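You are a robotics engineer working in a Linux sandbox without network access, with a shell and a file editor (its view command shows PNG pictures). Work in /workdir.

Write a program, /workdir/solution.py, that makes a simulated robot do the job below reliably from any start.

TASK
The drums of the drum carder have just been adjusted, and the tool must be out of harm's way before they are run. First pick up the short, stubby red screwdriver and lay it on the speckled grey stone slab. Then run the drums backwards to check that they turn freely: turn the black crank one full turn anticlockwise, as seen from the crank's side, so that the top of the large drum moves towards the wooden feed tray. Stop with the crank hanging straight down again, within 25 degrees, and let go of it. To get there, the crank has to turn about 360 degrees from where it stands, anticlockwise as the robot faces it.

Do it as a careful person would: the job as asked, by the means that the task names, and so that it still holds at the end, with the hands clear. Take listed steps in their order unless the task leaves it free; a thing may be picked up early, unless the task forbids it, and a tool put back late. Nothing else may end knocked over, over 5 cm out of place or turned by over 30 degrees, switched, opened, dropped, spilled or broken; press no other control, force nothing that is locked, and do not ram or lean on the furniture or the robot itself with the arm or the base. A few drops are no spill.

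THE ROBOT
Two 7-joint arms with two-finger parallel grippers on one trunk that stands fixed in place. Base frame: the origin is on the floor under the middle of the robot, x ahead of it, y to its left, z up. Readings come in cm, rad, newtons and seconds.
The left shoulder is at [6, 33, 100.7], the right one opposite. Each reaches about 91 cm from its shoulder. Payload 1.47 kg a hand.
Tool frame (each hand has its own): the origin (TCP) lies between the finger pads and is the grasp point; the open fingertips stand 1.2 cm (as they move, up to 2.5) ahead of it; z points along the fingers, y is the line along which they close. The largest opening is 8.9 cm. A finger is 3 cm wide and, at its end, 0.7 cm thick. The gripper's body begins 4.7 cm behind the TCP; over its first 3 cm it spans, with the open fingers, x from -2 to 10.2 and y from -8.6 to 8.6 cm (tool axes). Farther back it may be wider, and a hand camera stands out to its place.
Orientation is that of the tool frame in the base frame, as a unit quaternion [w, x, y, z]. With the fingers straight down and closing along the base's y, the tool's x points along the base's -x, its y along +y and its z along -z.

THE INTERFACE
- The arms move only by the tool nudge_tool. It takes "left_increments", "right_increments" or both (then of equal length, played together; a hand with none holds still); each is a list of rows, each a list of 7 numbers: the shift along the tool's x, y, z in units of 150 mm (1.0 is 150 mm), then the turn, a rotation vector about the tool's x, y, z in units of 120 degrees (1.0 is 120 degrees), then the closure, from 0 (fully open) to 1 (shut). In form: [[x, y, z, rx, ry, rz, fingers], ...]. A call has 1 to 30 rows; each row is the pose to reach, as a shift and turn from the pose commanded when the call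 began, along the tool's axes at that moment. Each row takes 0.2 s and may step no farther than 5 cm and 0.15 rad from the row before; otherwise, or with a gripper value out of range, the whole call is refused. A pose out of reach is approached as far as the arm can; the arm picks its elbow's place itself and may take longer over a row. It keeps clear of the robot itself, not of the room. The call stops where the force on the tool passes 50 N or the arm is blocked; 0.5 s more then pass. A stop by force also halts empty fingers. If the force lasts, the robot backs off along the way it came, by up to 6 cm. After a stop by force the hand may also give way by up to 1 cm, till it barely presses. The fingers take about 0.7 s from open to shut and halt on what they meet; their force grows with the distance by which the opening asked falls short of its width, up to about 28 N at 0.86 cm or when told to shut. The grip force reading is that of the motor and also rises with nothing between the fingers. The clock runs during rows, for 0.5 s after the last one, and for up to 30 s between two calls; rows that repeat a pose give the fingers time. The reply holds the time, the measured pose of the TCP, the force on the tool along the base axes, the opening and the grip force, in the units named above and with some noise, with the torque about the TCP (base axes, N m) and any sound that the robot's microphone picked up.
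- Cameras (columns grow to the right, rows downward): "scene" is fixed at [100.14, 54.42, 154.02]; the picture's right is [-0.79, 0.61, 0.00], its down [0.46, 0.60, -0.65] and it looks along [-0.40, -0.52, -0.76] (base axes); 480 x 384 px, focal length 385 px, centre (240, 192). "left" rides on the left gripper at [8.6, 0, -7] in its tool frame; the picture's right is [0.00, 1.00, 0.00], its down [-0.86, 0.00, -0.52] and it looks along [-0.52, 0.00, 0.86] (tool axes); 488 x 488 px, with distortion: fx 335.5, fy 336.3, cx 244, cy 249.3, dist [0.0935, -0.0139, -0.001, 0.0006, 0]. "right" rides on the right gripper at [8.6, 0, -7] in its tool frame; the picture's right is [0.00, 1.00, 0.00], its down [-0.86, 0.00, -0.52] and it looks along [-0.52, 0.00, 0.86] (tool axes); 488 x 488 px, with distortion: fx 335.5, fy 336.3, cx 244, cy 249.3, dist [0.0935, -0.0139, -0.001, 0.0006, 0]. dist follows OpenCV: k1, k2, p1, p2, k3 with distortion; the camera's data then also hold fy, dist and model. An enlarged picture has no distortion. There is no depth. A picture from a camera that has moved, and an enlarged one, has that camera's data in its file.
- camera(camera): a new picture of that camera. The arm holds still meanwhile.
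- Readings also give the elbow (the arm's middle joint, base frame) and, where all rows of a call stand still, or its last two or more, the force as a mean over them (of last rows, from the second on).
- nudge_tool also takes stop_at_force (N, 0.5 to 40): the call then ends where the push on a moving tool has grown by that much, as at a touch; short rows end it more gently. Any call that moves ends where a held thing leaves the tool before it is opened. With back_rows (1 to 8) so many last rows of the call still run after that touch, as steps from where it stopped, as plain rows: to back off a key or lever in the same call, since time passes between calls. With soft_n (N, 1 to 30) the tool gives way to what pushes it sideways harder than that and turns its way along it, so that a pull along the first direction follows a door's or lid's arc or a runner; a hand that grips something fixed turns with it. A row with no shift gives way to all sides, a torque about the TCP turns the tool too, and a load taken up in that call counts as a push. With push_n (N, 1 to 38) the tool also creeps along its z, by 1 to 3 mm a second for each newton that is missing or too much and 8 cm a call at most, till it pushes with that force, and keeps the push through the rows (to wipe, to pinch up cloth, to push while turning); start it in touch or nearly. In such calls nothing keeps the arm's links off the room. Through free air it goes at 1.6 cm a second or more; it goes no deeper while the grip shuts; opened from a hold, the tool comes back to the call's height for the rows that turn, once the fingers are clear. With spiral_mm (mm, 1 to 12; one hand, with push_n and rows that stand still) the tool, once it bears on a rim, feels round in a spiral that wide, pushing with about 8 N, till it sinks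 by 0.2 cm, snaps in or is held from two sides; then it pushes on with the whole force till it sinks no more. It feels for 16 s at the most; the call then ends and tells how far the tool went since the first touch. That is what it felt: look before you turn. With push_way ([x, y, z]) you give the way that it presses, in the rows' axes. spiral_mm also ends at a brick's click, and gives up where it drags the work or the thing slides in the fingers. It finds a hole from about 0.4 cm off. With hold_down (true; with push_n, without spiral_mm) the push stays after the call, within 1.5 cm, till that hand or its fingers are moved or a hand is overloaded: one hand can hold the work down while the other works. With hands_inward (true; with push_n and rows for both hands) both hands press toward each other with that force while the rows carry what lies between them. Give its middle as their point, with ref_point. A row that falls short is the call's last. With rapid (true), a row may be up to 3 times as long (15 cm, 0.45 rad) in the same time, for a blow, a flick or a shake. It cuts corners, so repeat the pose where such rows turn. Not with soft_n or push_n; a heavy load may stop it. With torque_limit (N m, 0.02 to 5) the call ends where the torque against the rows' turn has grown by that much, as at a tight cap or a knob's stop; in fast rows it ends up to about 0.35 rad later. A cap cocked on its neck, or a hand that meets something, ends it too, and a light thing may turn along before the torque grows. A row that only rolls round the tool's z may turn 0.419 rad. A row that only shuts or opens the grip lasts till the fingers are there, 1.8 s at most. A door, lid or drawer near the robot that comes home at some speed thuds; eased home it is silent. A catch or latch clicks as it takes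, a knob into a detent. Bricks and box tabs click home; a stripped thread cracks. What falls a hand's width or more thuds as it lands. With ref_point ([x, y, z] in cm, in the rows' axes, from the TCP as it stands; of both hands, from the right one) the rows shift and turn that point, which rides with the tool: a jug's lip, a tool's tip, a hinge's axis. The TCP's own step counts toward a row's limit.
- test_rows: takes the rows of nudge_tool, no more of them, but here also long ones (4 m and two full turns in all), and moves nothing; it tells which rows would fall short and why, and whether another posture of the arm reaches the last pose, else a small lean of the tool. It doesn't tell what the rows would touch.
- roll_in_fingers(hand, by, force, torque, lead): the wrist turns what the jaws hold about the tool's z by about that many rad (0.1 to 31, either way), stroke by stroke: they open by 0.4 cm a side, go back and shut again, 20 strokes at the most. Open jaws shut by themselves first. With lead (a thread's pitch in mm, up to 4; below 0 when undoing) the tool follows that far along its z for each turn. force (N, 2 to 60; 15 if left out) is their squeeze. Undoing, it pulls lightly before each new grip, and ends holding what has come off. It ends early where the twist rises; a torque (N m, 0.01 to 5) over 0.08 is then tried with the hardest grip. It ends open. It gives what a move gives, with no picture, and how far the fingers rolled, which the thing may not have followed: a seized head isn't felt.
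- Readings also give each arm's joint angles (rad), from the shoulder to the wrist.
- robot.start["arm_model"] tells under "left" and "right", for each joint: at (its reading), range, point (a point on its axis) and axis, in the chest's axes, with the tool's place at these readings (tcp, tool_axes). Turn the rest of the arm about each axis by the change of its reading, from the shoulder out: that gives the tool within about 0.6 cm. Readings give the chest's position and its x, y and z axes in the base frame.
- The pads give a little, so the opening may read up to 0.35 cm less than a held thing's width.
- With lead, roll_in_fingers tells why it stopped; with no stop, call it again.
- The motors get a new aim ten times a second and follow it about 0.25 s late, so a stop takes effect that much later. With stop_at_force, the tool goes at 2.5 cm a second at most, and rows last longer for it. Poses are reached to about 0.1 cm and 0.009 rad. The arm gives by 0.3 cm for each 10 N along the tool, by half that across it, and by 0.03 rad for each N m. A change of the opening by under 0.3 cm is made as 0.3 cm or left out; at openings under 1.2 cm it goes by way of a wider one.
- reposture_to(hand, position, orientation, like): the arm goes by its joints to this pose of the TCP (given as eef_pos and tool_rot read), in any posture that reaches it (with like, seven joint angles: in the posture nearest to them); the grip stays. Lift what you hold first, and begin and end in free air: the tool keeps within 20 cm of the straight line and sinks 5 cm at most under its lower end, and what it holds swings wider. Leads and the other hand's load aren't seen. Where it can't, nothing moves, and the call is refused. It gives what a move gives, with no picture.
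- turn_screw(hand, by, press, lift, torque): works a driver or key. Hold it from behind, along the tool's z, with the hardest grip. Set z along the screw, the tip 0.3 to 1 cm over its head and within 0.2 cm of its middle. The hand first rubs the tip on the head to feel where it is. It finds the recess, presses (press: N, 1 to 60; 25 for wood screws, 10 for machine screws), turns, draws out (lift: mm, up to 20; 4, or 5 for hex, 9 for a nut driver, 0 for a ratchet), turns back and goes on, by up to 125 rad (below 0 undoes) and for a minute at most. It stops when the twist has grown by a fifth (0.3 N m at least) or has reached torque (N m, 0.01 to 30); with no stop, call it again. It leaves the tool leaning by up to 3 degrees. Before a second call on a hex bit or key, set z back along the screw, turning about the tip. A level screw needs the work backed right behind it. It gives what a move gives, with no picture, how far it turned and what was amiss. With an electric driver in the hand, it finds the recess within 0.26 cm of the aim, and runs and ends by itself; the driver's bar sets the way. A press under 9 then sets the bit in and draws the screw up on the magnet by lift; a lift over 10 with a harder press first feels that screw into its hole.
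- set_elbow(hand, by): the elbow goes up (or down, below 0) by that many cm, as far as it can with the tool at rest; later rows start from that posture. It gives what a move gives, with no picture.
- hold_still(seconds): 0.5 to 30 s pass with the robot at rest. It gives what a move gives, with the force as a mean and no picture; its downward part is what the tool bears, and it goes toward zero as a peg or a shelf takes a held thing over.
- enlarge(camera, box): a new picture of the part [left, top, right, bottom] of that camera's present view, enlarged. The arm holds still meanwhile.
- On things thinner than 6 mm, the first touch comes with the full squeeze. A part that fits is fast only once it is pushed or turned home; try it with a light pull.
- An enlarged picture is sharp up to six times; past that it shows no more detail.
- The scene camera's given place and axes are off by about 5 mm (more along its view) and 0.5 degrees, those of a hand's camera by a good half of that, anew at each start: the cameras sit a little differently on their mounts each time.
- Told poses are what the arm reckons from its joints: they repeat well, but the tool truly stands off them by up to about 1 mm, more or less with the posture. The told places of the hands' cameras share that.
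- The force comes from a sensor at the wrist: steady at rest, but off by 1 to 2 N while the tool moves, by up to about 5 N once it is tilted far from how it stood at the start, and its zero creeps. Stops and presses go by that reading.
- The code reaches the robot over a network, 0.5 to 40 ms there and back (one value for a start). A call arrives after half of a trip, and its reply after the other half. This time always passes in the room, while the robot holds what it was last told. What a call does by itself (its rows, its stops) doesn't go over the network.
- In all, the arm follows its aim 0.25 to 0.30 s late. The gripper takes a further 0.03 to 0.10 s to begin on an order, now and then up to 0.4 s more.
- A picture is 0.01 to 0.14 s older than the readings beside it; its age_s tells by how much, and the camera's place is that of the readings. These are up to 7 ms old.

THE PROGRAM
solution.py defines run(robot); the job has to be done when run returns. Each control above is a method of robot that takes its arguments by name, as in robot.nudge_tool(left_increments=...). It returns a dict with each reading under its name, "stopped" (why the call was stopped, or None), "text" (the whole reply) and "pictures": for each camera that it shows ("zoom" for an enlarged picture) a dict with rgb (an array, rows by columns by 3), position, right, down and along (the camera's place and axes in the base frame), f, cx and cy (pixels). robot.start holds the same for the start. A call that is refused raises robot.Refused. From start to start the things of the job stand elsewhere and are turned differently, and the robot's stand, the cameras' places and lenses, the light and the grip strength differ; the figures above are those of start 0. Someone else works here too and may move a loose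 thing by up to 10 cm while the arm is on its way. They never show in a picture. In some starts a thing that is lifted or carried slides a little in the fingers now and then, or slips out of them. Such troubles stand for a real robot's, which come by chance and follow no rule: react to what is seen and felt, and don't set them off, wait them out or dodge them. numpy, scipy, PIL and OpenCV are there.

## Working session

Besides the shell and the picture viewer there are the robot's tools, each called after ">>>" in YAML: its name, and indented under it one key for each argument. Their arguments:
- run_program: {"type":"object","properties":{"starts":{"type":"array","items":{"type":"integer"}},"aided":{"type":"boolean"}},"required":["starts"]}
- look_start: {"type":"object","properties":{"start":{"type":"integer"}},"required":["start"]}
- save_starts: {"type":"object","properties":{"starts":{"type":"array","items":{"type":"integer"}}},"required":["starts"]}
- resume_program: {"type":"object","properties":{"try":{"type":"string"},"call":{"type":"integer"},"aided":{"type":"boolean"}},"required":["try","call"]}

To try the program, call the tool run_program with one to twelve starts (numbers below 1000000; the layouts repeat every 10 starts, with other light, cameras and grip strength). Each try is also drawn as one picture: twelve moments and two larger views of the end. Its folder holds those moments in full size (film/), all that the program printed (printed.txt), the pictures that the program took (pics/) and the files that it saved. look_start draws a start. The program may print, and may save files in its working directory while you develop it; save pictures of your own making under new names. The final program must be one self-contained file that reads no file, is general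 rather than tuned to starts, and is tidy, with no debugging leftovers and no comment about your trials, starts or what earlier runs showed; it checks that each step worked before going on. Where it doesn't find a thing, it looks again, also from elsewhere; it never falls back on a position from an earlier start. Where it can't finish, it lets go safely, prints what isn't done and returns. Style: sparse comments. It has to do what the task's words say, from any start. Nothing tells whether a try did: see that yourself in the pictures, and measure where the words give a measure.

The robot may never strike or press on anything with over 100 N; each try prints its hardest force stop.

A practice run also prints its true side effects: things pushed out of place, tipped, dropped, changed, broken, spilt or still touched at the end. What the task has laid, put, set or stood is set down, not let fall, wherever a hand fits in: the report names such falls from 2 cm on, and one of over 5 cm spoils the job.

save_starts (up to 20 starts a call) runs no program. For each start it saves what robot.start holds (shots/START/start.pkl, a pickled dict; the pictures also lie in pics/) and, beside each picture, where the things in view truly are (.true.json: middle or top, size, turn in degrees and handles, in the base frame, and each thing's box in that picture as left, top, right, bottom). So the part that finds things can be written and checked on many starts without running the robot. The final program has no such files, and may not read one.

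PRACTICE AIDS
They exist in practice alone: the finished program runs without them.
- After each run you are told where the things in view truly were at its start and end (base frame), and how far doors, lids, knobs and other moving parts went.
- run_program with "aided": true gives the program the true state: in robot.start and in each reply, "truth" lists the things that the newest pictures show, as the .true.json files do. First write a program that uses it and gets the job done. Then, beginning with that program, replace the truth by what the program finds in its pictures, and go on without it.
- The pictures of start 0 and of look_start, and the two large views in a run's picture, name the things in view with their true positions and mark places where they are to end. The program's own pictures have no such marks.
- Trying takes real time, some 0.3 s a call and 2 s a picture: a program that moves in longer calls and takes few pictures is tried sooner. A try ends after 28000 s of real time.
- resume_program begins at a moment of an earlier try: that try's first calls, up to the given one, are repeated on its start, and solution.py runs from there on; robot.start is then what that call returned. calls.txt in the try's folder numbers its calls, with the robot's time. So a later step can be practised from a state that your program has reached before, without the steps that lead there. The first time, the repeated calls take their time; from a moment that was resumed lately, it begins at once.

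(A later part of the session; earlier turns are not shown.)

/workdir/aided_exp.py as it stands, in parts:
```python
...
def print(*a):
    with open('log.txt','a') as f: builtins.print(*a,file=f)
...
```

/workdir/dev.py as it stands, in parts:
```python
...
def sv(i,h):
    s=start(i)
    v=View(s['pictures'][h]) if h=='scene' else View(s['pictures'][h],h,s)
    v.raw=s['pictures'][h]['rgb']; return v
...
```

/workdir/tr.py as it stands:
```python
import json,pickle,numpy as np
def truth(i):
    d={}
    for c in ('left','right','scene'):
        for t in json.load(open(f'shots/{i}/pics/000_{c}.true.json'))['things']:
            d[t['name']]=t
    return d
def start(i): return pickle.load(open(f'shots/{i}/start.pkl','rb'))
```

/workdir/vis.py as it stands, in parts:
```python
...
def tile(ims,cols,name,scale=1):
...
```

```bash
cd /workdir && cat p_driver.py && cat p_plan.py
```

```text
from p_vision import *
# ---


class Screwdriver:
    """Its axis points from the tip to the end of the handle."""

    REST = 1.33
    TIP, COLLAR, END = -4.85, -0.95, 4.66
    HANDLE = np.array([(COLLAR, 0.75), (-0.42, 1.29), (-0.3, 1.29), (0.33, 0.92), (0.82, 0.92), (1.9, 1.33),
                       (3.95, 1.33), (END, 1.0)]).T

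    def __init__(self, centre, yaw, pitch=0.0):
        self.centre, self.yaw, self.pitch = np.array(centre, float), yaw, pitch
        self.axes = turned(yaw * UP) @ turned([0, -pitch, 0])
        self.axis = self.axes[:, 0]

    def at(self, along):
        return self.centre + np.multiply.outer(along, self.axis)

    def handle_distance(self, points):
        along, side, up = np.moveaxis((points - self.centre) @ self.axes, -1, 0)
        off = np.maximum(abs(side), 0.5 * abs(side) + 0.866 * abs(up)) - np.interp(along, *self.HANDLE)
        return np.maximum(off, np.maximum(self.COLLAR - along, along - self.END))

    def distance(self, points):
        """From these points to the whole screwdriver, with its corners rounded out."""
        along = np.clip((points - self.centre) @ self.axis, self.TIP, self.END)
        radius = np.interp(along, [-1.4, -0.85, -0.4, 0.3, 0.8, 1.8], [0.3, 1.5, 1.5, 1.1, 1.1, 1.55])
        return np.linalg.norm(points - self.at(along), axis=-1) - radius

    def gap_to(self, other):
        ends = np.array([self.TIP, self.END])
        return np.linalg.norm(self.at(ends) - other.at(ends), axis=1).max()


def redness(colours):
    return colours @ np.array([1, -1.5, 0.5], np.float32)


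def red_outlines(view):
    """Outlines of the patches that have the handle's brick red."""
    red = redness(view.log)
    mask = morphed(red > 0.3, cv2.MORPH_OPEN, 1).astype(np.uint8)
    outlines = []
    for contour in cv2.findContours(mask, cv2.RETR_EXTERNAL, cv2.CHAIN_APPROX_NONE)[0]:
        if cv2.contourArea(contour) > 30:
            patch = cv2.fillPoly(0 * mask, [contour], 1) > 0
            if np.median(red[patch]) < 0.73 and np.median(view.log[patch, 0]) > 4.2:
                outlines.append(contour[:, 0].astype(float))
    return outlines


def outline_rays(view, outline):
    """Rays through the part of an outline that nothing cuts off, set on the edge to a fraction of a pixel."""
    outward = unit(np.roll(outline, 3, 0) - np.roll(outline, -3, 0) + 1e-9)[:, ::-1] * [1, -1]
    outward *= np.sign(((outline - outline.mean(0)) * outward).sum())
    colours = np.exp(sample(view.log, outline[:, None] + np.linspace(-2, 3.5, 12)[:, None] * outward[:, None]))
    change = colours[:, :1] - colours[:, -1:]
    share = np.clip(((colours - colours[:, -1:]) * change).sum(-1) / ((change ** 2).sum(-1) + 1), 0, 1)
    edge = outline + (share.sum(1, keepdims=True) / 2 - 2.25) * outward
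    free = view.shows(edge + 2 * outward)
    return view.rays(edge[free][::max(1, len(outline) // 90)]) if free.mean() > 0.55 else None


def fit_handle(view, outline, ground):
    """The screwdriver whose handle has this outline, and how badly it fits."""
    level = ground.height(view.on_level(outline, ground.bench + 4).mean(0)) + Screwdriver.REST
    level = ground.height(view.on_level(outline, level).mean(0)) + Screwdriver.REST
    rim = view.on_level(outline, level)
    _, sides, angle = cv2.minAreaRect(rim[:, :2].astype(np.float32))
    rays = outline_rays(view, outline) if 3 < max(sides) < 14 and 1.5 < min(sides) < 8 else None
    if rays is None:
        return None, np.inf
    slack = max(1.0, np.ptp(outline, axis=0).max() / 80)

    def fitted(build, guess):
        def misses(change):
            driver = build(guess + change)
            depths = (rays @ (driver.at(1.7) - view.eye))[:, None] + np.linspace(-3.6, 3.6, 49)
            gaps = driver.handle_distance(view.eye + depths[..., None] * rays[:, None]).min(1)
            return gaps / depths[:, 24] * view.focal[0] / slack

        fit = least_squares(misses, 0 * guess, loss="cauchy", max_nfev=30, ftol=1e-3)
        return build(guess + fit.x), fit.cost / len(rays)

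    yaws = np.radians(angle + np.arange(0, 360, 90))
    flat, cost = min((fitted(lambda p: Screwdriver([p[0], p[1], level], p[2]),
                             np.r_[(rim.mean(0) - 1.9 * heading(yaw))[:2], yaw]) for yaw in yaws), key=itemgetter(1))
    if cost < 0.3:
        return flat, cost
    half_width = np.sqrt(np.linalg.eigvalsh(np.cov(rays.T))[1])
    middle = view.eye + unit(rays.mean(0)) * 1.15 / half_width
    loose, loose_cost = min((fitted(lambda p: Screwdriver(p[:3], *p[3:]), np.r_[middle - 1.9 * heading(yaw), yaw, pitch])
                             for yaw in yaws for pitch in (-0.3, 0.3)), key=itemgetter(1))
    propped = loose.gap_to(flat) > 1.2 and -1 < loose.centre[2] - ground.bench < 16 and abs(loose.pitch) < 1
    return (loose, loose_cost) if propped and loose_cost < 0.5 * cost else (flat, cost)


def morphed(mask, operation, radius):
    kernel = cv2.getStructuringElement(cv2.MORPH_ELLIPSE, (2 * radius + 1,) * 2)
    return cv2.morphologyEx(mask.astype(np.uint8), operation, kernel) > 0


class Ground:
    """The bench from above, with what one view shows of the slab."""

    CELL, CORNER, SLAB_THICKNESS = 0.4, np.array([15.0, -50.0]), 1.6

    def __init__(self, view, carder):
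        self.carder, self.bench = carder, carder.origin[2]
        self.top = self.bench + self.SLAB_THICKNESS
        cells = np.stack(np.meshgrid(np.arange(240), np.arange(300)), -1)
        self.places = np.dstack([self.CORNER + self.CELL * cells, np.full(cells.shape[:2], self.top)])
        pixels = view.project(self.places)
        colours = sample(view.log, pixels)
        light = colours.mean(-1)
        known = view.shows(pixels) & ((self.places - view.eye) @ view.axes[:, 2] > 3) & (redness(colours) < 0.25)
        known = morphed(known, cv2.MORPH_ERODE, 1)
        grain = np.minimum(abs(light - cv2.medianBlur(light, 5)) * 1000, 255)
        if view.hand:
            grain[light > np.log(240)] = 60  # glare wipes out the speckles
        self.speckle = cv2.medianBlur(grain.astype(np.uint8), 9)
        stone = known & (abs(colours[..., 0] - colours[..., 2]) < 0.33) & (abs(colours[..., 1] - light) < 0.1)
        stone &= (cv2.medianBlur(light, 5) > 4.35) & (self.speckle > 20)
        sight = view.eye - self.places[stone]
        sight = self.places[stone] + sight / sight[:, 2:] * np.arange(3, 19, 3)[:, None, None]
        stone[stone] = (carder.clearance(sight).min(0) > 1) & ~carder.covers(sight[0])
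        stone = morphed(morphed(stone, cv2.MORPH_CLOSE, 2), cv2.MORPH_OPEN, 2)
        self.stone = stone | (~known & morphed(stone, cv2.MORPH_CLOSE, 14))
        self.bare = morphed(known & ~stone, cv2.MORPH_OPEN, 3)

    def height(self, points):
        cells = np.clip(np.rint((points[..., :2] - self.CORNER) / self.CELL), 0, [239, 299]).astype(int)
        beside = np.where(self.stone[cells[..., 1], cells[..., 0]], self.top, self.bench)
        return np.where(self.carder.covers(points), self.bench + Carder.TRAY_FLOOR, beside)

    def slab_middle(self):
        count, labels = cv2.connectedComponents(morphed(self.stone, cv2.MORPH_OPEN, 4).astype(np.uint8))
        patches = [labels == label for label in range(1, count)]
        for patch in sorted(patches, key=np.sum, reverse=True):
            hull = cv2.convexHull(cv2.findNonZero(patch.astype(np.uint8)))
            moments = cv2.moments(hull)
            area = moments["m00"]
            if 150 < area * self.CELL ** 2 < 560 and patch.sum() > 0.65 * area and np.median(self.speckle[patch]) > 32:
                return np.r_[self.CORNER + self.CELL * np.array([moments["m10"], moments["m01"]]) / area, self.top]
        return None

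    def carries(self, driver, margin):
        """Whether there is stone all round the screwdriver, as far as this view shows."""
        body = driver.at(np.linspace(driver.TIP + 1, driver.END, 6))
        near = np.linalg.norm(self.places[..., None, :2] - body[:, :2], axis=-1).min(-1) < margin
        return self.stone[near].mean() > 0.4 and not self.bare[near].any()


def find_crank(view, carder):
    """The crank's angle, anticlockwise from straight down, or None."""
    angles = np.radians(np.arange(-180, 180, 0.5))
    grip = np.stack([carder.crank_point(angles, along) for along in np.linspace(-3, -8.5, 8)], 1)
    arm = np.stack([carder.crank_point(angles, -radius / 9, radius) for radius in np.linspace(3.5, 9, 5)], 1)
    contrasts = []
    for part, half_width in ((grip, 0.95), (arm, 1.1)):
        across = unit(np.cross(part[:, -1:] - part[:, :1], part - view.eye))
        offsets = half_width * np.array([-1.45, 1.45, -0.7, 0.7])[:, None]
        pixels = view.project(part[:, :, None] + offsets * across[:, :, None])
        light = sample(view.log, pixels).mean(-1)
        contrasts.append(np.clip(light[..., :2] - light[..., 2:], -0.5, 0.5).mean(-1) * view.shows(pixels).all(-1))
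    score = gaussian_filter1d(np.hstack(contrasts).mean(1), 3, mode="wrap")
    return angles[score.argmax()] if score.max() > 0.2 else None
from p_driver import *
# ---


def aimed(azimuth, tilt, lean=0.0):
    """The tool's axes with the camera toward the azimuth and the fingers tilted that way from straight down."""
    angles = np.stack(np.broadcast_arrays(azimuth, np.negative(lean), np.negative(tilt)), -1)
    return Rot.from_euler("ZXY", angles).as_matrix() * [1, -1, -1]


def swing_and_twist(rotation):
    """Splits the tool's axes into a turn about the vertical and a swing of the fingers from straight down."""
    axis = np.cross(-UP, rotation[..., 2])
    swing = unit(axis + 1e-12) * np.arccos(np.clip(-rotation[..., 2:, 2], -1, 1))
    twist = turned(-swing) @ rotation
    return swing, np.arctan2(twist[..., 1, 0], twist[..., 0, 0])


@lru_cache
def hand_points(opening):
    """Points on the fingers and on the rest of the hand, in the tool frame."""
    finger = finger_points(opening)
    body = [lattice((-x, x), (-5.1, 5.1), (z, z), gap=1.3) for z, x in ((-4.7, 2), (-6, 2.3), (-8.5, 2.7), (-12, 3.2))]
    body += [lattice((-5.5, -3), (-1.7, 1.7), (-12, -8.2), gap=1.8), lattice((7.4, 10.9), (-1.4, 1.4), (-10, -6.4), gap=2)]
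    body += [arc(z, (0, 0), 4.4, np.arange(0, 360, 36))[:, ::-1] for z in (-15, -19, -24)]
    return np.vstack([finger, finger * [1, -1, 1]]), np.vstack(body)


def placed(points, positions, rotations):
    return positions[:, None] + points @ rotations.transpose(0, 2, 1)


def way_out(rotation):
    """The direction in which the fingers come and go: between up and back, along their pads."""
    up = unit(UP - rotation[..., 2:, 1] * rotation[..., 1])
    return unit(up - rotation[..., 2])


def shortfall(value, least):
    return np.maximum(least - value, 0)


class Arm:
    """Tells how well tool poses suit an arm."""

    def __init__(self, hand, start):
        self.hand = hand
        self.shoulder = start["chest position"] + np.array(start["arm_model"][hand]["point"][0]) @ start["chest axes"]

    def bearing(self, position):
        away = position - self.shoulder
        return np.arctan2(away[..., 1], away[..., 0])

    def wrist(self, positions, rotations):
        fingers = rotations[..., 2]
        inward = self.shoulder - positions
        return positions - 24.7 * fingers + 7.6 * unit(inward - fingers * (inward * fingers).sum(-1, keepdims=True))

    def reach_left(self, positions, rotations):
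        return 64.9 - np.linalg.norm(self.wrist(positions, rotations) - self.shoulder, axis=-1)

    def strain(self, positions, rotations, carder):
        """Zero where the arm reaches the pose with its last joint in range and its forearm off the carder."""
        twist = abs(wrapped(swing_and_twist(rotations)[1] - self.bearing(positions)))
        wrist = self.wrist(positions, rotations)
        forearm = wrist + np.linspace(0, 0.5, 6)[:, None, None] * (self.shoulder - wrist)
        room = np.minimum(carder.clearance(forearm).min(0), wrist[:, 2] - carder.origin[2] - 3)
        return (0.3 * shortfall(self.reach_left(positions, rotations), 0.8) + 3 * shortfall(-twist, -2.4)
                + 0.3 * shortfall(room, 6.5))


@dataclass(frozen=True)
class Pinch:
    """A kind of grip: the stretch of the screwdriver that it takes and the widths that go with it."""

    stretch: tuple
    opening: float
    held: tuple
    camera_side: int = 1


PINCHES = [Pinch((-4.4, -1.3), opening, (0.3, 0.95)) for opening in (1.7, 2.3, 3.1)]
PINCHES += [Pinch((1.5, 4.2), 4.6, (1.9, 3.4), side) for side in (1, -1)]


@dataclass
class Grasp:
    pinch: Pinch
    shape: np.ndarray
    position: np.ndarray
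    rotation: np.ndarray
    held: Screwdriver
    hold: float
    score: float


def rate_grasps(arm, pinch, shapes, driver, ground, slab):
    """Poses and scores for rows of (place along the screwdriver, tilt, lean, skew); below zero won't do."""
    along, tilt, lean, skew = shapes.T
    fingers, body = hand_points(pinch.opening)
    tip, side = tip_ahead(pinch.held[0]), pinch.camera_side
    rotations = driver.axes @ aimed(skew, tilt, lean) * [side, side, 1]
    axes = driver.axes @ turned(skew[:, None] * UP)
    up = np.cross(rotations[..., 1], axes[..., 0]) * side
    positions = driver.at(along) - 1.2 * up - tip * rotations[..., 2]
    tips = placed(fingers, positions, rotations)
    sunk = shortfall((tips[..., 2] - ground.height(tips)).min(1), 0.15 + tip - tip_ahead(pinch.opening))
    positions += up * (sunk / np.maximum(up[:, 2], 0.3))[:, None]

    # The screwdriver swings into line with the pads as they close.
    def in_line(stations):
        return driver.at(along)[:, None] + (stations - along[:, None])[..., None] * axes[:, None, :, 0]

    taken = (in_line(np.linspace(*pinch.stretch, 16)) - positions[:, None]) @ rotations
    inset = np.minimum(1.5 - abs(taken[..., 0]), tip - 0.1 - taken[..., 2])
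    hold = np.clip(inset, 0, 0.6).mean(1) * np.ptp(pinch.stretch)
    swung = (ground.carder.clearance(in_line(np.array([-4.6, -0.6, 2, 4]))) - [0.3, 1.4, 1.4, 1.4]).min(1)

    points = placed(np.vstack([fingers, body]), positions, rotations)
    tips, rest = points[:, :len(fingers)], points[:, len(fingers):]
    out = way_out(rotations)[:, None]
    room = np.min([ground.carder.clearance(points + back * out).min(1) + 0.03 * back for back in (0, 1.5, 4)], 0)
    room = np.minimum(room, (rest[..., 2] - ground.height(rest)).min(1) - 1)
    spare = np.min([driver.distance(tips + back * out).min(1) for back in (0, 0.8)], 0)
    if pinch.stretch[1] < driver.COLLAR:
        nose = ((placed(fingers[fingers[:, 2] > tip - 0.5] * [1, 0, 1], positions, rotations)
                 - driver.at(along)[:, None]) @ axes)
        nose = driver.centre + (nose + along[:, None, None] * [1, 0, 0]) @ driver.axes.T
        spare = np.minimum(spare, driver.handle_distance(nose).min(1))

    onward = 8.0
    if slab is not None:
        swing = np.arccos(-rotations[:, 2, 2])
        onward = arm.reach_left(slab - 2 * heading(arm.bearing(slab)), aimed(arm.bearing(slab), swing))
    merit = (3 + np.minimum(hold, 0.9) + np.minimum(room, 0.9) + 1.5 * np.minimum(spare, 0.6) + np.minimum(swung, 0.2)
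             + 0.12 * np.minimum(arm.reach_left(positions, rotations), 3) + 0.03 * np.clip(onward, -10, 8)
             - 0.6 * abs(skew) - 0.25 * abs(lean) - 0.1 * abs(tilt - 0.4 * side))
    fault = (shortfall(room, 0.1) + shortfall(spare, 0.22) + 3 * shortfall(hold, 0.1) + shortfall(swung, -0.5)
             + arm.strain(positions, rotations, ground.carder))
    return positions, rotations, hold, np.where(fault > 0, -fault, merit)


def plan_grasp(arm, driver, ground, slab, failed=()):
    """The best grasp of the screwdriver that is unlike those that failed, or None."""
    grasps = []
    for pinch in PINCHES:
        low, high = np.array([(pinch.stretch[0] - 1, -1.1, -0.75, -0.7), (pinch.stretch[1] + 0.5, 1.3, 0.75, 0.7)])
        shapes = rng.uniform(low, high, (900, 4))
        shapes[:450, 2:] *= 0.4
        for spread in (0.08, 0.05, 0.03, 0.015, 0):
            positions, rotations, holds, scores = rate_grasps(arm, pinch, shapes, driver, ground, slab)
            for other in failed:
                alike = (other.pinch.stretch == pinch.stretch) & (abs(shapes - other.shape)[:, 1:].max(1) < 0.25)
                scores[alike & (scores > 0)] *= 0.7
            best = np.argsort(-scores)[:16]
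            shapes = np.tile(shapes[best], (12, 1))
            shapes[16:] = np.clip(shapes[16:] + spread * (high - low) * rng.normal(size=shapes[16:].shape), low, high)
        (along, _, _, skew), k = shapes[0], best[0]
        held = Screwdriver(driver.at(along), driver.yaw + skew, driver.pitch)
        held.centre = held.at(-along)
        grasps.append(Grasp(pinch, shapes[0], positions[k], rotations[k], held, holds[k], scores[k]))
    best = max(grasps, key=lambda grasp: grasp.score)
    return best if best.score > 0 else None


def plan_laying(arm, grasp, spots, costs, ground):
    """The tool's pose that lays the held screwdriver level on the cheapest spot in reach, and how it then lies."""
    turns = np.radians(np.arange(-180, 180, 6))
    index, turn = (grid.ravel() for grid in np.meshgrid(np.arange(len(spots)), turns))
    centres, yaws = spots[index] + Screwdriver.REST * UP, grasp.held.yaw + turn
    carried = turned(yaws[:, None] * UP) @ grasp.held.axes.T
    positions, rotations = centres + carried @ (grasp.position - grasp.held.centre), carried @ grasp.rotation
    points = placed(np.vstack(hand_points(grasp.pinch.opening)), positions, rotations)
    positions[:, 2] += shortfall(points[..., 2].min(1), spots[index, 2] + 0.1)
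    body = placed(np.outer([-4.6, -0.6, 2, 4], [1, 0, 0]), centres, turned(yaws[:, None] * UP))
    room = np.minimum(ground.carder.clearance(points).min(1), ground.carder.clearance(body).min(1) - 1.5)
    merit = (0.5 * np.minimum(room, 3) + 0.2 * np.minimum(arm.reach_left(positions, rotations), 4)
             - 0.6 * abs(turn) - costs[index])
    merit[(room < 0.15) | (arm.strain(positions, rotations, ground.carder) > 0)] = -np.inf
    k = merit.argmax()
    return (positions[k], rotations[k], Screwdriver(centres[k], yaws[k])) if merit[k] > -np.inf else None
```

```bash
cd /workdir && cat dev.py && cat aided_exp.py
```

```text
from p_vision import *
from vis import load, tile
from tr import *
import functools
def vw(i,n,run='005'):
    o=load(f'runs/{run}_start{i}/{n}.pkl'); h='right' if n[0]=='R' else 'left'
    v=View(o['pic']) if o['pic']['rgb'].shape[0]!=488 else View(o['pic'],h,o['last'])
    v.raw=o['pic']['rgb']; v.truth={t['name']:t for t in o['truth'] or []}; return v
def sv(i,h):
    s=start(i)
    v=View(s['pictures'][h]) if h=='scene' else View(s['pictures'][h],h,s)
    v.raw=s['pictures'][h]['rgb']; return v
def rect(v,o,u,w,ur,vr,s=20,grid=1):
    U,V=np.meshgrid(np.arange(ur[0],ur[1],1/s),np.arange(vr[0],vr[1],1/s))
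    m=v.project(np.array(o)+U[...,None]*np.array(u)+V[...,None]*np.array(w)).astype(np.float32)
    im=cv2.remap(v.raw,m,None,cv2.INTER_CUBIC); ov=im.copy()
    for k in np.arange(np.ceil(ur[0]),ur[1],grid):
        x=int(round((k-ur[0])*s)); cv2.line(ov,(x,0),(x,im.shape[0]),(0,255,0) if k%5 else (0,255,255),1)
    for k in np.arange(np.ceil(vr[0]),vr[1],grid):
        y=int(round((k-vr[0])*s)); cv2.line(ov,(0,y),(im.shape[1],y),(0,255,0) if k%5 else (0,255,255),1)
    im=cv2.addWeighted(im,0.7,ov,0.3,0)
    for k in range(int(np.ceil(ur[0])),int(ur[1])+1):
        if k%5==0: cv2.putText(im,str(k),(int((k-ur[0])*s)+2,12),0,0.45,(0,255,255),1)
    for k in range(int(np.ceil(vr[0])),int(vr[1])+1):
        if k%5==0: cv2.putText(im,str(k),(2,int((k-vr[0])*s)-2),0,0.45,(0,255,255),1)
    return im
def draw(v,E,s=2,col=(0,255,0),im=None):
    if im is None: im=cv2.resize(v.raw,None,fx=s,fy=s,interpolation=cv2.INTER_CUBIC)
    for a,b in E: cv2.line(im,tuple(np.rint((a+.5)*s-.5).astype(int).tolist()),tuple(np.rint((b+.5)*s-.5).astype(int).tolist()),col,1)
    return im
A=unit(np.array([1.,-1,0]));B=unit(np.array([1.,1,0]))
def origin(i): return np.array(truth(i)['crank']['pivot'])*[1,1,0]
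IDS=(0,1,2,3,4,5,6,7,8,10,11,12)

def cerr(c,i):
    d=c.origin-origin(i)-80*UP; return np.array([d@A,d@B,d[2],np.degrees(c.place[3])+45])
def true_carder(i): return Carder([*origin(i)[:2],80,-np.pi/4])
np.set_printoptions(precision=2,suppress=True,linewidth=170)
import numpy as np, cv2, pickle
from scipy.spatial.transform import Rotation as Rot
UP=np.array([0,0,1.])
def unit(v):
    v=np.array(v,float); return v/np.linalg.norm(v)
def frame(z,y):
    z=unit(z); y=np.array(y,float); y=unit(y-z*(y@z))
    return np.column_stack([np.cross(y,z),y,z])
def quat(R):
    x,y,z,w=Rot.from_matrix(R).as_quat(); return [w,x,y,z]
class Bot:
    def __init__(s,robot):
        s.r=robot; s.last=robot.start; s.grip={'left':0.,'right':0.}; s.n=0
    def pose(s,h):
        w,x,y,z=s.last[h+'_tool_rot']
        return np.array(s.last[h+'_eef_pos']),Rot.from_quat([x,y,z,w]).as_matrix()
    def go(s,h,p=None,R=None,grip=None,step=4.0,turn=0.13,hold=0,**kw):
        p0,R0=s.pose(h)
        p=p0 if p is None else np.array(p,float); R=R0 if R is None else R
        if grip is not None: s.grip[h]=grip
        d=R0.T@(p-p0); w=Rot.from_matrix(R0.T@R).as_rotvec()
        n=max(1,int(np.ceil(max(np.linalg.norm(d)/step,np.linalg.norm(w)/turn))))
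        rows=[list(np.r_[d*k/n/15,w*k/n/np.radians(120),s.grip[h]]) for k in range(1,n+1)]
        rows+=[rows[-1]]*hold
        s.last=s.r.nudge_tool(**{h+'_increments':[[float(v) for v in r] for r in rows]},**kw)
        pp,RR=s.pose(h)
        print('go',h,np.round(p,1),'err',np.round(np.linalg.norm(pp-p),2),np.round(Rot.from_matrix(RR.T@R).magnitude(),3),s.last['stopped'],s.last[h+'_joint angles'],s.last[h+'_width'],s.last[h+'_force'],s.last['clock'])
        return s.last
    def rep(s,h,p,R,like=None):
        kw={} if like is None else {'like':[float(v) for v in like]}
        s.last=s.r.reposture_to(hand=h,position=[float(v) for v in p],orientation=[float(v) for v in quat(R)],**kw)
        print('rep',h,s.last[h+'_eef_pos'],s.last[h+'_joint angles'],s.last['stopped'],s.last['clock'])
    def snap(s,cam,name,box=None):
        o=s.r.camera(camera=cam) if box is None else s.r.enlarge(camera=cam,box=[int(v) for v in box])
        pic=o['pictures'][cam if box is None else 'zoom']
        pickle.dump({'pic':pic,'last':{k:v for k,v in s.last.items() if k not in('pictures',)},'truth':o.get('truth')},open(name+'.pkl','wb'))
        return pic
def proj(c,P):
    d=np.array(P)-c['position']; z=d@c['along']
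    return np.array([c['cx']+c['f']*(d@c['right'])/z,c['cy']+c['f']*(d@c['down'])/z]).T
import numpy as np
from scipy.spatial.transform import Rotation as Rot
def boxpts(x,y,z,n=0.6):
    g=[np.linspace(lo,hi,max(2,int(np.ceil(abs(hi-lo)/n))+1)) for lo,hi in (x,y,z)]
    I=np.stack(np.meshgrid(*[np.arange(len(v)) for v in g],indexing='ij'),-1).reshape(-1,3)
    edge=sum((I[:,k]==0)|(I[:,k]==len(g[k])-1) for k in range(3))
    I=I[edge>=2]
    return np.column_stack([g[k][I[:,k]] for k in range(3)])
def tipz(w): return 5.5*np.sqrt(1-((w/2-0.9)/5.5)**2)-3.0
def gripper(w):
    h=w/2; tip=tipz(w); th=np.arcsin((h-0.9)/5.5)+np.radians(23.5)
    el=np.array([3.5+5.7*np.sin(th),-9.35+5.7*np.cos(th)])
    F=[boxpts((-1.6,1.6),(h,h+0.75),(tip-4,tip)),boxpts((-0.9,0.9),(h+0.75,h+1.4),(tip-4,tip-0.9))]
    for p,q,x in (((h+1.5,tip-4.0),el,0.8),(el,(4.5,-9),0.6),((h+1.5,tip-4.0),(h+1.5,tip-5.2),1.5)):
        for s in np.linspace(0,1,9):
            y,z=np.array(p)*(1-s)+np.array(q)*s
            F.append([[x,y,z],[-x,y,z]])
    F=np.vstack(F); F=np.vstack([F,F*[1,-1,1]])
    B=[boxpts((-x,x),(-y,y),(z,z),1.0) for z,x,y in ((-4.7,2.0,4.6),(-5.3,2.2,5.1),(-6.3,2.3,5.1),(-7.3,2.45,5.1),(-8.3,2.6,5.1),(-9.5,2.8,5.0),(-11,3.0,4.8),(-13,3.4,4.6),(-15,3.7,4.2))]
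    B+=[boxpts((-5.5,-3),(-1.7,1.7),(-12,-8.2),1),boxpts((7.4,10.9),(-1.4,1.4),(-10,-6.4),1.5)]
    t=np.linspace(0,2*np.pi,16,endpoint=False)
    B+=[np.column_stack([4.2*np.cos(t),4.2*np.sin(t),0*t+z]) for z in (-17,-20,-23,-26)]
    return F,np.vstack(B)
def sbox(P,lo,hi):
    d=np.maximum(np.array(lo)-P,P-np.array(hi))
    return np.linalg.norm(np.maximum(d,0),axis=-1)+np.minimum(d.max(-1),0)
def scyl(P,a0,a1,b,z,r):
    d=np.stack([np.hypot(P[...,1]-b,P[...,2]-z)-r,np.maximum(a0-P[...,0],P[...,0]-a1)],-1)
    return np.linalg.norm(np.maximum(d,0),axis=-1)+np.minimum(d.max(-1),0)
def parts(P):
    wall=np.maximum(sbox(P,(3.1,-11,84),(4.6,28.2,89.3)),np.minimum(P[...,2]-86.5,((P[...,1]-20.3)*2.8+(P[...,2]-89.3)*3.5)/4.48))
    return dict(lip=sbox(P,(3.1,26.8,84),(31,28.2,86.5)),wall=wall,cap=sbox(P,(2.7,10,89),(5.2,19.8,93.0)),
      small=scyl(P,5,28,13.6,88.9,4.4),large=scyl(P,5,28,0,90,10),pulley=scyl(P,27.3,29,13.6,88.9,8.8),far=sbox(P,(29.4,-11,84),(31,28.2,86.5)),block=sbox(P,(3.1,-6.7,84),(4.6,6.6,93.5)))
import numpy as np
from scipy.spatial.transform import Rotation as Rot
from scipy.optimize import least_squares
class Arm:
    def __init__(s,start,hand):
        m=start['arm_model'][hand]
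        s.at=np.array(m['at']); s.rng=np.array(m['range'])
        C=np.array(start['chest axes']).T; c=np.array(start['chest position'])
        s.pt=np.array(m['point'])@C.T+c; s.ax=np.array(m['axis'])@C.T
        s.ax/=np.linalg.norm(s.ax,axis=1)[:,None]
        s.tcp=C@m['tcp']+c; s.R=C@np.array(m['tool_axes']).T
    def fk(s,q,full=False):
        R=np.eye(3); t=np.zeros(3); P=[];A=[]
        for p,a,d in zip(s.pt,s.ax,np.array(q)-s.at):
            P.append(R@p+t); A.append(R@a)
            Q=Rot.from_rotvec(a*d).as_matrix()
            t=t+R@(p-Q@p); R=R@Q
        if full: return R@s.tcp+t,R@s.R,np.array(P),np.array(A)
        return R@s.tcp+t,R@s.R
    def ik(s,p,R,q0,it=80):
        q=np.array(q0,float)
        for _ in range(it):
            t,T,P,A=s.fk(q,True)
            e=np.r_[p-t,20*Rot.from_matrix(R@T.T).as_rotvec()]
            if np.linalg.norm(e)<0.01: break
            J=np.vstack([np.cross(A,t-P).T,20*A.T])
            dq=J.T@np.linalg.solve(J@J.T+0.5*np.eye(6),e)
            dq*=min(1,0.3/np.abs(dq).max())
            q=np.clip(q+dq,s.rng[:,0],s.rng[:,1])
        return q,np.linalg.norm(e)
def T(o,n):
    for t in o['truth']:
        if t['name']==n: return t
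def tilted(az,tilt,lean):
    t=np.radians(tilt)
    R0=np.column_stack([[np.cos(t),0,np.sin(t)],[0,-1,0],[np.sin(t),0,-np.cos(t)]])
    return Rot.from_euler('z',az,degrees=True).as_matrix()@Rot.from_euler('x',-lean,degrees=True).as_matrix()@R0
def margin(p,R,S):
    c=p-24.7*R[:,2]-S; ax=c@R[:,2]; rad=np.linalg.norm(c-ax*R[:,2])
    return 64.89-np.hypot(ax,rad-7.6)

import builtins
def print(*a):
    with open('log.txt','a') as f: builtins.print(*a,file=f)
def plan(s,O,C):
    w=2.2;F,Bd=gripper(w)
    S=np.array([6,33,100.7]); best=None
    c0=np.array(s['centre']); az=s['yaw']-180; u=np.array([np.cos(np.radians(az)),np.sin(np.radians(az)),0])
    for ga in (-3.4,-2.9):
      for tilt in range(20,61,5):
        for yaw in (0,5,10,15):
          for lean in range(0,25,4):
            R=tilted(az-yaw,tilt,lean); R0=tilted(az-yaw,tilt,0)
            c=np.array([-1.6,0,tipz(w)]); up=R@R0.T@UP
            low=(F@R.T)[:,2].min()-(R@c)[2]
            depth=(1.15+low)/up[2]
            p=c0+ga*u-depth*up-R@c
            m=margin(p,R,S)
            if m<0.8: continue
            P=(np.vstack([F,Bd])@R.T+p-O)@C
            d=min(v.min() for v in parts(P).values())
            sc=min(d,0.9)+min(m,2.5)*0.3+depth*0.8-yaw*0.006
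            if (best is None or sc>best[0]): best=(sc,d,m,depth,ga,tilt,yaw,lean,p,R)
    print('plan',best and np.round(best[:8],2)); return best[8:]
def run(robot):
    B=Bot(robot); st=robot.start
    a=unit([1,-1,0]);b=unit([1,1,0]); O=np.array(T(st,'crank')['pivot'])*[1,1,0]
    C=np.column_stack([a,b,UP]); w=2.2
    W=lambda x,y,z:O+a*x+b*y+UP*z
    def look(n,cam='left'):
        o=robot.camera(camera=cam); s=T(o,'stubby screwdriver'); g=T(o,'granite slab'); print('LOOK',n,s and (s['centre'],s['yaw'],s['tilt']),g and (g['centre'],g['yaw']))
        pickle.dump({'pic':o['pictures'][cam],'last':{k:v for k,v in B.last.items() if k!='pictures'},'truth':o['truth'],'O':O},open(n+'.pkl','wb')); return s,g
    print('LOOK start',T(st,'stubby screwdriver')['centre'],T(st,'granite slab')['centre'])
    B.go('right',[32,-35,115])
    B.go('left',[45,20,115],frame(-UP,[-1,0.3,0]))
    B.go('left',[45,20,115],tilted(-35,20,0))
    B.go('left',W(3,25,101),tilted(-45,45,5))
    s,g=look('first'); p,R=plan(s,O,C)
    for k in range(3):
        back=unit(UP-R[:,2])
        B.go('left',p+7*back,R,grip=1-w/8.88)
        s2,_=look('pre%d'%k)
        if s2['centre']==s['centre']: break
        s=s2; p,R=plan(s,O,C)
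    B.go('left',p+2*back,R,step=2); look('near')
    B.go('left',p,R,step=0.5,stop_at_force=5)
    look('at')
    B.go('left',grip=1,hold=3)
    B.go('left',p+6*back+b,R,step=1.5); look('lift')
    g=np.array(look('mid','scene')[1]['centre'])
    d=g-s['centre']; d[2]=-3.0
    B.go('left',p+d+6*UP,R,step=3); g=np.array(look('over')[1]['centre'])
    d=g-s['centre']; d[2]=-3.0
    B.go('left',p+d+2*UP,R,step=3); look('low')
    B.go('left',p+d-0.2*UP,R,step=0.5,stop_at_force=3); look('down')
    B.go('left',grip=1-w/8.88,hold=3)
    B.go('left',p+d+10*back,R,step=3); look('after')
    B.go('left',[45,35,115],tilted(-20,20,0))
    piv=O+90*UP; r=10.38; f0=np.radians(10.6)
    R=tilted(135,-15,0)
    at=lambda f:piv-7.2*a+r*(-b*np.sin(f)-UP*np.cos(f))-1.1*R[:,2]
    B.go('right',at(f0)+UP*28,R); look('R1','right')
    B.go('right',at(f0)-R[:,2]*12,R); look('R2','right')
    look('end','scene')
```

View /workdir/start0/pics/000_scene.png

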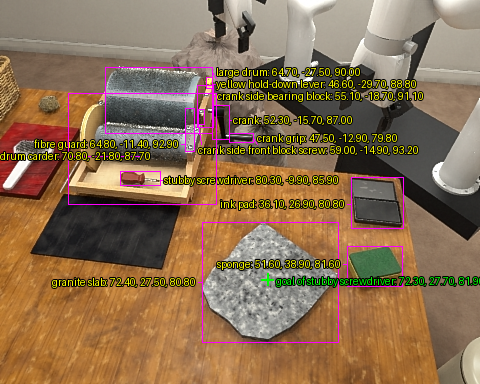

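```bash
cd /workdir && cat tr.py vis.py t23.py; ls runs | tail -30; cat shots/0/pics/*scene*.true.json | head -c 3000; ls runs/005_start3; cat runs/005_start3/log.txt | cut -c1-220
```

```text
import json,pickle,numpy as np
def truth(i):
    d={}
    for c in ('left','right','scene'):
        for t in json.load(open(f'shots/{i}/pics/000_{c}.true.json'))['things']:
            d[t['name']]=t
    return d
def start(i): return pickle.load(open(f'shots/{i}/start.pkl','rb'))
import pickle, numpy as np, cv2, json, glob
from PIL import Image
from scipy.spatial.transform import Rotation as Rot
def proj(c,P):
    d=np.atleast_2d(np.array(P,float))-np.array(c['position']); z=d@np.array(c['along'])
    x=(d@np.array(c['right']))/z; y=(d@np.array(c['down']))/z
    if 'dist' in c:
        k1,k2,p1,p2,k3=c['dist']; r2=x*x+y*y; g=1+k1*r2+k2*r2*r2+k3*r2**3
        x,y=x*g+2*p1*x*y+p2*(r2+2*x*x),y*g+p1*(r2+2*y*y)+2*p2*x*y
    return np.column_stack([c['cx']+c['f']*x,c['cy']+c.get('fy',c['f'])*y])
def rectify(c,o,u,v,ur,vr,s=20,grid=1):
    U,V=np.meshgrid(np.arange(ur[0],ur[1],1/s),np.arange(vr[0],vr[1],1/s))
    P=np.array(o)+U[...,None]*np.array(u)+V[...,None]*np.array(v)
    m=proj(c,P.reshape(-1,3)).reshape(U.shape+(2,)).astype(np.float32)-0.5
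    im=cv2.remap(c['rgb'],m[...,0],m[...,1],cv2.INTER_CUBIC)
    if grid:
        ov=im.copy()
        for k in range(int(np.ceil(ur[0])),int(ur[1])+1):
            if k%grid: continue
            x=int((k-ur[0])*s); cv2.line(ov,(x,0),(x,im.shape[0]),(0,255,0) if k%5 else (0,255,255),1)
        for k in range(int(np.ceil(vr[0])),int(vr[1])+1):
            if k%grid: continue
            y=int((k-vr[0])*s); cv2.line(ov,(0,y),(im.shape[1],y),(0,255,0) if k%5 else (0,255,255),1)
        im=cv2.addWeighted(im,0.75,ov,0.25,0)
        for k in range(int(np.ceil(ur[0])),int(ur[1])+1):
            if k%5==0: cv2.putText(im,str(k),(int((k-ur[0])*s)+2,12),0,0.45,(0,255,255),1)
        for k in range(int(np.ceil(vr[0])),int(vr[1])+1):
            if k%5==0: cv2.putText(im,str(k),(2,int((k-vr[0])*s)-2),0,0.45,(0,255,255),1)
    return im
def tile(ims,cols,name,scale=1):
    h=max(i.shape[0] for i in ims);w=max(i.shape[1] for i in ims)
    rows=(len(ims)+cols-1)//cols
    out=np.zeros((rows*h,cols*w,3),np.uint8)
    for k,i in enumerate(ims):
        if i.ndim==2: i=np.dstack([i]*3)
        out[k//cols*h:k//cols*h+i.shape[0],k%cols*w:k%cols*w+i.shape[1]]=i
    if scale!=1: out=cv2.resize(out,None,fx=scale,fy=scale,interpolation=cv2.INTER_CUBIC if scale>1 else cv2.INTER_AREA)
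    Image.fromarray(out).save(name)
def load(f): return pickle.load(open(f,'rb'))
def pose(l,h):
    w,x,y,z=l[h+'_tool_rot']; return np.array(l[h+'_eef_pos']),Rot.from_quat([x,y,z,w]).as_matrix()
def loadpic(png):
    c=json.load(open(png[:-4]+'.json')); c={k:(np.array(v) if isinstance(v,list) else v) for k,v in c.items()}
    c['rgb']=np.array(Image.open(png).convert('RGB')); return c
from dev import *
from p_plan import *
import time
def show(g): return None if g is None else f'{g.pinch.stretch[0]:.1f} w{g.pinch.opening} s{g.pinch.camera_side} {g.shape[0]:.1f} {np.degrees(g.shape[1:]).round()} hold {g.hold:.2f} sc {g.score:.2f}'
if __name__=='__main__':
  for i in (0,1,2,3,9):
    c=true_carder(i); G=Ground(sv(i,'scene'),c); arm=Arm('left',start(i)); slab=G.slab_middle()
    d=Screwdriver(c.to_base([15.3,23.3,5.93]),-np.pi/4); t=time.time(); g=plan_grasp(arm,d,G,slab); print(i,show(g),round(time.time()-t,1),arm.reach_left(g.position,g.rotation).round(1))
    t=time.time(); r=plan_laying(arm,g,slab[None],np.zeros(1),G); print('   ',r and (r[0],np.degrees(r[2].yaw)),round(time.time()-t,1))
002_start0
003_start7
004_start9
005_start0
005_start1
005_start10
005_start11
005_start12
005_start2
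005_start3
005_start4
005_start5
005_start6
005_start7
005_start8
008_start9
{"time_s": 0.0, "things": [{"name": "stubby screwdriver", "centre": [80.3, -9.9, 85.9], "size": [9.5, 3.1, 2.7], "yaw": 135.0, "tilt": 0, "foot_top_z": [84.6, 87.3], "box": [120, 171, 160, 185]}, {"name": "granite slab", "centre": [72.4, 27.5, 80.8], "size": [23.2, 21.1, 1.6], "yaw": 11.0, "tilt": 0, "foot_top_z": [80.0, 81.6], "box": [202, 222, 338, 342]}, {"name": "crank", "centre": [52.3, -15.7, 87.0], "handles": [[47.6, -12.9, 79.8]], "moves": "turns", "axis": [0.7, -0.71, 0.0], "pivot": [53.0, -15.6, 90.0], "now": 0.0, "shut_open": [0.0, 360.0], "box": [212, 105, 229, 139]}, {"name": "crank side rear block screw", "centre": [53.8, -20.1, 93.2], "moves": "turns", "axis": [0.0, 0.0, 1.0], "pivot": [53.8, -20.0, 93.1], "now": -0.0, "shut_open": [0.0, 360.0]}, {"name": "crank side bearing block", "centre": [55.1, -18.7, 91.1], "handles": [[51.4, -22.3, 91.6]], "moves": "slides", "axis": [-0.71, -0.71, 0.0], "now": -0.08, "shut_open": [-0.2, 0.4], "box": [197, 85, 213, 127]}, {"name": "yellow hold-down lever", "centre": [46.6, -29.7, 88.8], "handles": [[45.9, -30.5, 88.9]], "moves": "turns", "axis": [0.0, 0.0, -1.0], "pivot": [48.1, -28.2, 88.9], "now": 0.0, "shut_open": [0.0, 90.0], "box": [206, 77, 212, 88]}, {"name": "hold-down jaw", "centre": [48.6, -27.7, 87.9], "moves": "slides", "axis": [0.0, 0.0, 1.0], "now": -0.01, "shut_open": [-0.1, 0.2]}, {"name": "crank side front block screw", "centre": [59.0, -14.9, 93.2], "moves": "turns", "axis": [0.0, 0.0, 1.0], "pivot": [59.0, -14.8, 93.1], "now": -0.0, "shut_open": [0.0, 360.0], "box": [198, 109, 204, 124]}, {"name": "rear cap screw", "centre": [63.5, -10.3, 92.9], "moves": "turns", "axis": [0.0, 0.0, 1.0], "pivot": [63.5, -10.3, 92.7], "now":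 -0.0, "shut_open": [0.0, 360.0]}, {"name": "fibre guard", "centre": [64.8, -11.4, 92.9], "handles": [[62.8, -13.9, 95.0]], "moves": "slides", "axis": [0.71, 0.71, 0.0], "now": 0.0, "shut_open": [0.0, 0.8], "box": [185, 108, 194, 151]}, {"name": "fibre guard screw", "centre": [64.8, -11.5, 92.8], "moves": "turns", "axis": [0.0, 0.0, 1.0], "pivot": [64.8, -11.5, 92.7], "now": -0.0, "shut_open": [0.0, 360.0]}, {"name": "large drum", "centre": [64.7, -27.5, 90.0], "moves": "turns", "axis": [0.7, -0.71, 0.0], "pivot": [64.6, -27.3, 90.0], "now": 0.0, "shut_open": [0.0, 360.0], "box": [105, 67, 212, 133]}, {"name": "ink pad", "centre": [36.1, 26.9, 80.8], "size": [11.0, 14.4, 1.6], "yaw": 135.0, "tilt": 0, "foot_top_z": [80.0, 81.6], "box": [351, 177, 403, 228]}, {"name": "crank grip", "centre": [47.5, -12.9, 79.8], "moves": "turns", "axis": [-0.7, 0.71, 0.0], "pivot": [47.6, -12.9, 79.8], "now": 0.0, "shut_open": [0.0, 360.0], "box": [229, 133, 253, 142]}, {"name": "sponge", "centre": [51.6, 38.9, 81.6], "corners": [[46.3, 38.1, 80.3], [54.4, 34.3, 80.3], [56.9, 39.7, 81.7], [48.8, 43.5, 82.9]], "top_z": 83.2, "box": [347, 246, 402, 286]}, {"name": "drum carder", "centre": [70.8, -21.8, 87.7], "size": [28.9, 39.8, 15.5], "yaw": 135.0, "tilt": 0, "foot_top_z":R1.pkl
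R2.pkl
after.pkl
at.pkl
calls.txt
down.pkl
end.pkl
film
film.png
first.pkl
lift.pkl
log.txt
low.pkl
mid.pkl
near.pkl
over.pkl
pics
pre0.pkl
printed.txt
solution.py
LOOK start [80.3, -2.8, 85.9] [59.8, 20.3, 80.8]
go right [ 32. -35. 115.] err 0.12 0.002 None [0.836, -0.827, -0.464, 2.068, -0.347, 1.831, -2.724] 8.88 [-0.1, 0.0, -0.4] 2.6
go left [ 45.  20. 115.] err 0.03 0.004 None [0.595, -0.194, -0.234, 1.714, -0.045, 1.618, -1.501] 8.88 [-0.1, -0.1, 0.1] 5.1
go left [ 45.  20. 115.] err 0.13 0.006 None [0.38, -0.476, -0.089, 2.079, 0.066, 1.204, -0.325] 8.88 [-0.1, 0.4, 0.1] 7.7
go left [ 72.8   7.1 101. ] err 0.16 0.004 None [0.361, 0.442, -0.066, 1.6, 0.864, 0.56, -1.065] 8.88 [-0.1, -0.1, 0.1] 10.8
LOOK first ([80.3, -2.8, 85.9], 135.0, 0) ([59.8, 20.3, 80.8], 2.0)
plan [ 2.32  0.85  3.67  0.9  -2.9  35.    0.    8.  ]
go left [77.2  1.3 94.6] err 0.07 0.003 None [0.449, 0.817, -0.176, 1.121, 0.691, 0.796, -0.771] 2.16 [0.2, 0.1, 0.1] 12.3
LOOK pre0 ([80.3, -2.8, 85.9], 135.0, 0) ([59.8, 20.3, 80.8], 2.0)
go left [78.   0.1 89.8] err 0.03 0.001 None [0.443, 0.923, -0.147, 1.066, 0.705, 0.735, -0.789] 2.16 [0.0, 0.0, 0.2] 14.3
LOOK near ([80.3, -2.8, 85.9], 135.0, 0) ([59.8, 20.3, 80.8], 2.0)
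go left [78.4 -0.5 87.9] err 0.11 0.003 None [0.44, 0.967, -0.133, 1.04, 0.709, 0.714, -0.794] 2.21 [-0.5, 0.1, 1.7] 15.8
LOOK at ([80.4, -2.8, 85.9], 134.0, 0) ([59.8, 20.3, 80.8], 2.0)
go left [78.4 -0.4 88. ] err 0.19 0.003 stopped in row 4 (left hand): the held thing left the tool; the commanded pose is now the measured one [0.438, 0.97, -0.129, 1.042, 0.71, 0.71, -0.799] 0.6 [0.0, 0.0, 0.0] 16.9
go left [78.   1.8 93.7] err 0.1 0.005 None [0.415, 0.852, -0.145, 1.086, 0.681, 0.791, -0.778] 0.55 [0.2, -0.1, -0.1] 18.5
LOOK lift ([78.4, -0.2, 86.1], 128.0, 67) ([59.8, 20.3, 80.8], 2.0)
LOOK mid ([78.3, -0.2, 86.1], 128.0, 71) ([59.8, 20.3, 80.8], 2.0)
go left [57.9 22.6 90.9] err 26.84 0.005 stopped in row 1 (left hand): the held thing left the tool; the commanded pose is now the measured one [0.408, 0.759, -0.129, 1.244, 0.707, 0.738, -0.841] 0.0 [-0.2, -0.1, -0.5] 1
LOOK over ([78.4, -0.1, 85.9], 129.0, 60) ([59.8, 20.3, 80.8], 2.0)
go left [57.9 22.6 86.9] err 0.07 0.006 None [0.141, 0.175, -0.054, 2.253, 1.084, 0.557, -1.555] 0.0 [0.0, 0.1, 0.0] 21.8
LOOK low ([78.4, -0.1, 85.9], 129.0, 60) ([59.8, 20.3, 80.8], 2.0)
go left [57.9 22.6 84.7] err 0.04 0.004 None [0.138, 0.225, -0.04, 2.246, 1.136, 0.529, -1.613] 0.0 [0.3, 0.0, 0.5] 23.4
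LOOK down ([78.4, -0.1, 85.9], 129.0, 60) ([62.9, 24.2, 80.8], 0.0)
go left [57.9 22.6 84.7] err 0.06 0.003 None [0.138, 0.225, -0.04, 2.246, 1.136, 0.529, -1.613] 2.16 [0.0, -1.0, 2.1] 25.1
go left [56.2 25.2 94.5] err 0.03 0.005 None [0.108, -0.028, -0.103, 2.279, 0.843, 0.696, -1.347] 2.21 [-0.1, -0.3, -0.2] 26.6
LOOK after ([78.4, -0.1, 85.9], 129.0, 60) ([62.9, 24.2, 80.8], 0.0)
go left [ 45.  35. 115.] err 0.1 0.004 None [-0.127, -0.524, -0.01, 2.11, 0.166, 1.248, -0.52] 2.21 [0.0, -0.1, 0.2] 29.4
go right [ 46.4  -4.6 108.9] err 0.18 0.004 None [0.843, 0.026, -0.11, 1.686, -0.26, 1.424, -1.588] 8.88 [-0.4, -0.3, 0.0] 32.5
LOOK R1 ([78.4, -0.1, 85.9], 129.0, 60) ([62.9, 24.2, 80.8], 0.0)
go right [44.2 -2.4 92.5] err 0.15 0.002 None [0.845, 0.11, -0.065, 2.049, -0.304, 1.0, -1.408] 8.88 [-0.1, -0.4, 0.1] 34.1
LOOK R2 ([78.4, -0.1, 85.9], 129.0, 60) ([62.9, 24.2, 80.8], 0.0)
LOOK end ([78.4, -0.1, 85.9], 129.0, 60) ([62.9, 24.2, 80.8], 0.0)
```

```bash
cd /workdir && cat > t24.py <<'E'
from dev import *
for i in range(10):
    T=truth(i)
    for j in range(i,60,10): T={**truth(j),**T}
    print(i, 'pivot',T['crank']['pivot'][:2],'; '.join(f"{n} {t['centre'][:2]} top {t.get('foot_top_z',[0,t.get('top_z')])[1]}" for n,t in T.items() if 'moves' not in t and n not in('drum carder',)))
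tile([sv(i,'scene').raw for i in (1,2,3,4,5,6,7,8,9)],3,'v/scenes.png')
E
python3 t24.py
```

```text
0 pivot [53.0, -15.6] stubby screwdriver [80.3, -9.9] top 87.3; granite slab [72.4, 27.5] top 81.6; ink pad [36.1, 26.9] top 81.6; sponge [51.6, 38.9] top 83.2
1 pivot [49.5, -5.0] stubby screwdriver [76.8, 0.7] top 87.3; granite slab [70.2, 39.1] top 81.6; ink pad [32.5, 37.5] top 81.6; sponge [48.1, 49.5] top 83.2
2 pivot [45.9, -15.6] stubby screwdriver [73.2, -9.9] top 87.3; granite slab [54.6, 14.3] top 81.6; ink pad [29.0, 26.9] top 81.6; sponge [44.5, 38.9] top 83.2
3 pivot [53.0, -8.5] stubby screwdriver [80.3, -2.8] top 87.3; granite slab [59.8, 20.3] top 81.6; ink pad [36.1, 34.0] top 81.6; sponge [51.6, 46.0] top 83.2
4 pivot [53.0, -8.5] stubby screwdriver [80.3, -2.8] top 87.3; granite slab [81.2, 38.9] top 81.6; ink pad [36.1, 34.0] top 81.6; sponge [51.6, 46.0] top 83.2
5 pivot [45.9, -15.6] stubby screwdriver [73.2, -9.9] top 87.3; granite slab [50.2, 12.0] top 81.6; ink pad [29.0, 26.9] top 81.6; sponge [44.5, 38.9] top 83.2
6 pivot [45.9, -15.6] stubby screwdriver [73.2, -9.9] top 87.3; granite slab [47.1, 14.2] top 81.6; ink pad [29.0, 26.9] top 81.6
7 pivot [45.9, -15.6] stubby screwdriver [73.2, -9.9] top 87.3; granite slab [55.5, 18.0] top 81.6; ink pad [29.0, 26.9] top 81.6; sponge [44.5, 38.9] top 83.2
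8 pivot [49.5, -5.0] stubby screwdriver [76.8, 0.7] top 87.3; granite slab [70.0, 32.5] top 81.6; ink pad [32.5, 37.5] top 81.6; sponge [48.1, 49.5] top 83.2
9 pivot [56.5, -12.1] stubby screwdriver [83.8, -6.3] top 87.3; granite slab [80.4, 30.9] top 81.6; ink pad [39.6, 30.4] top 81.6; sponge [55.2, 42.4] top 83.2
```

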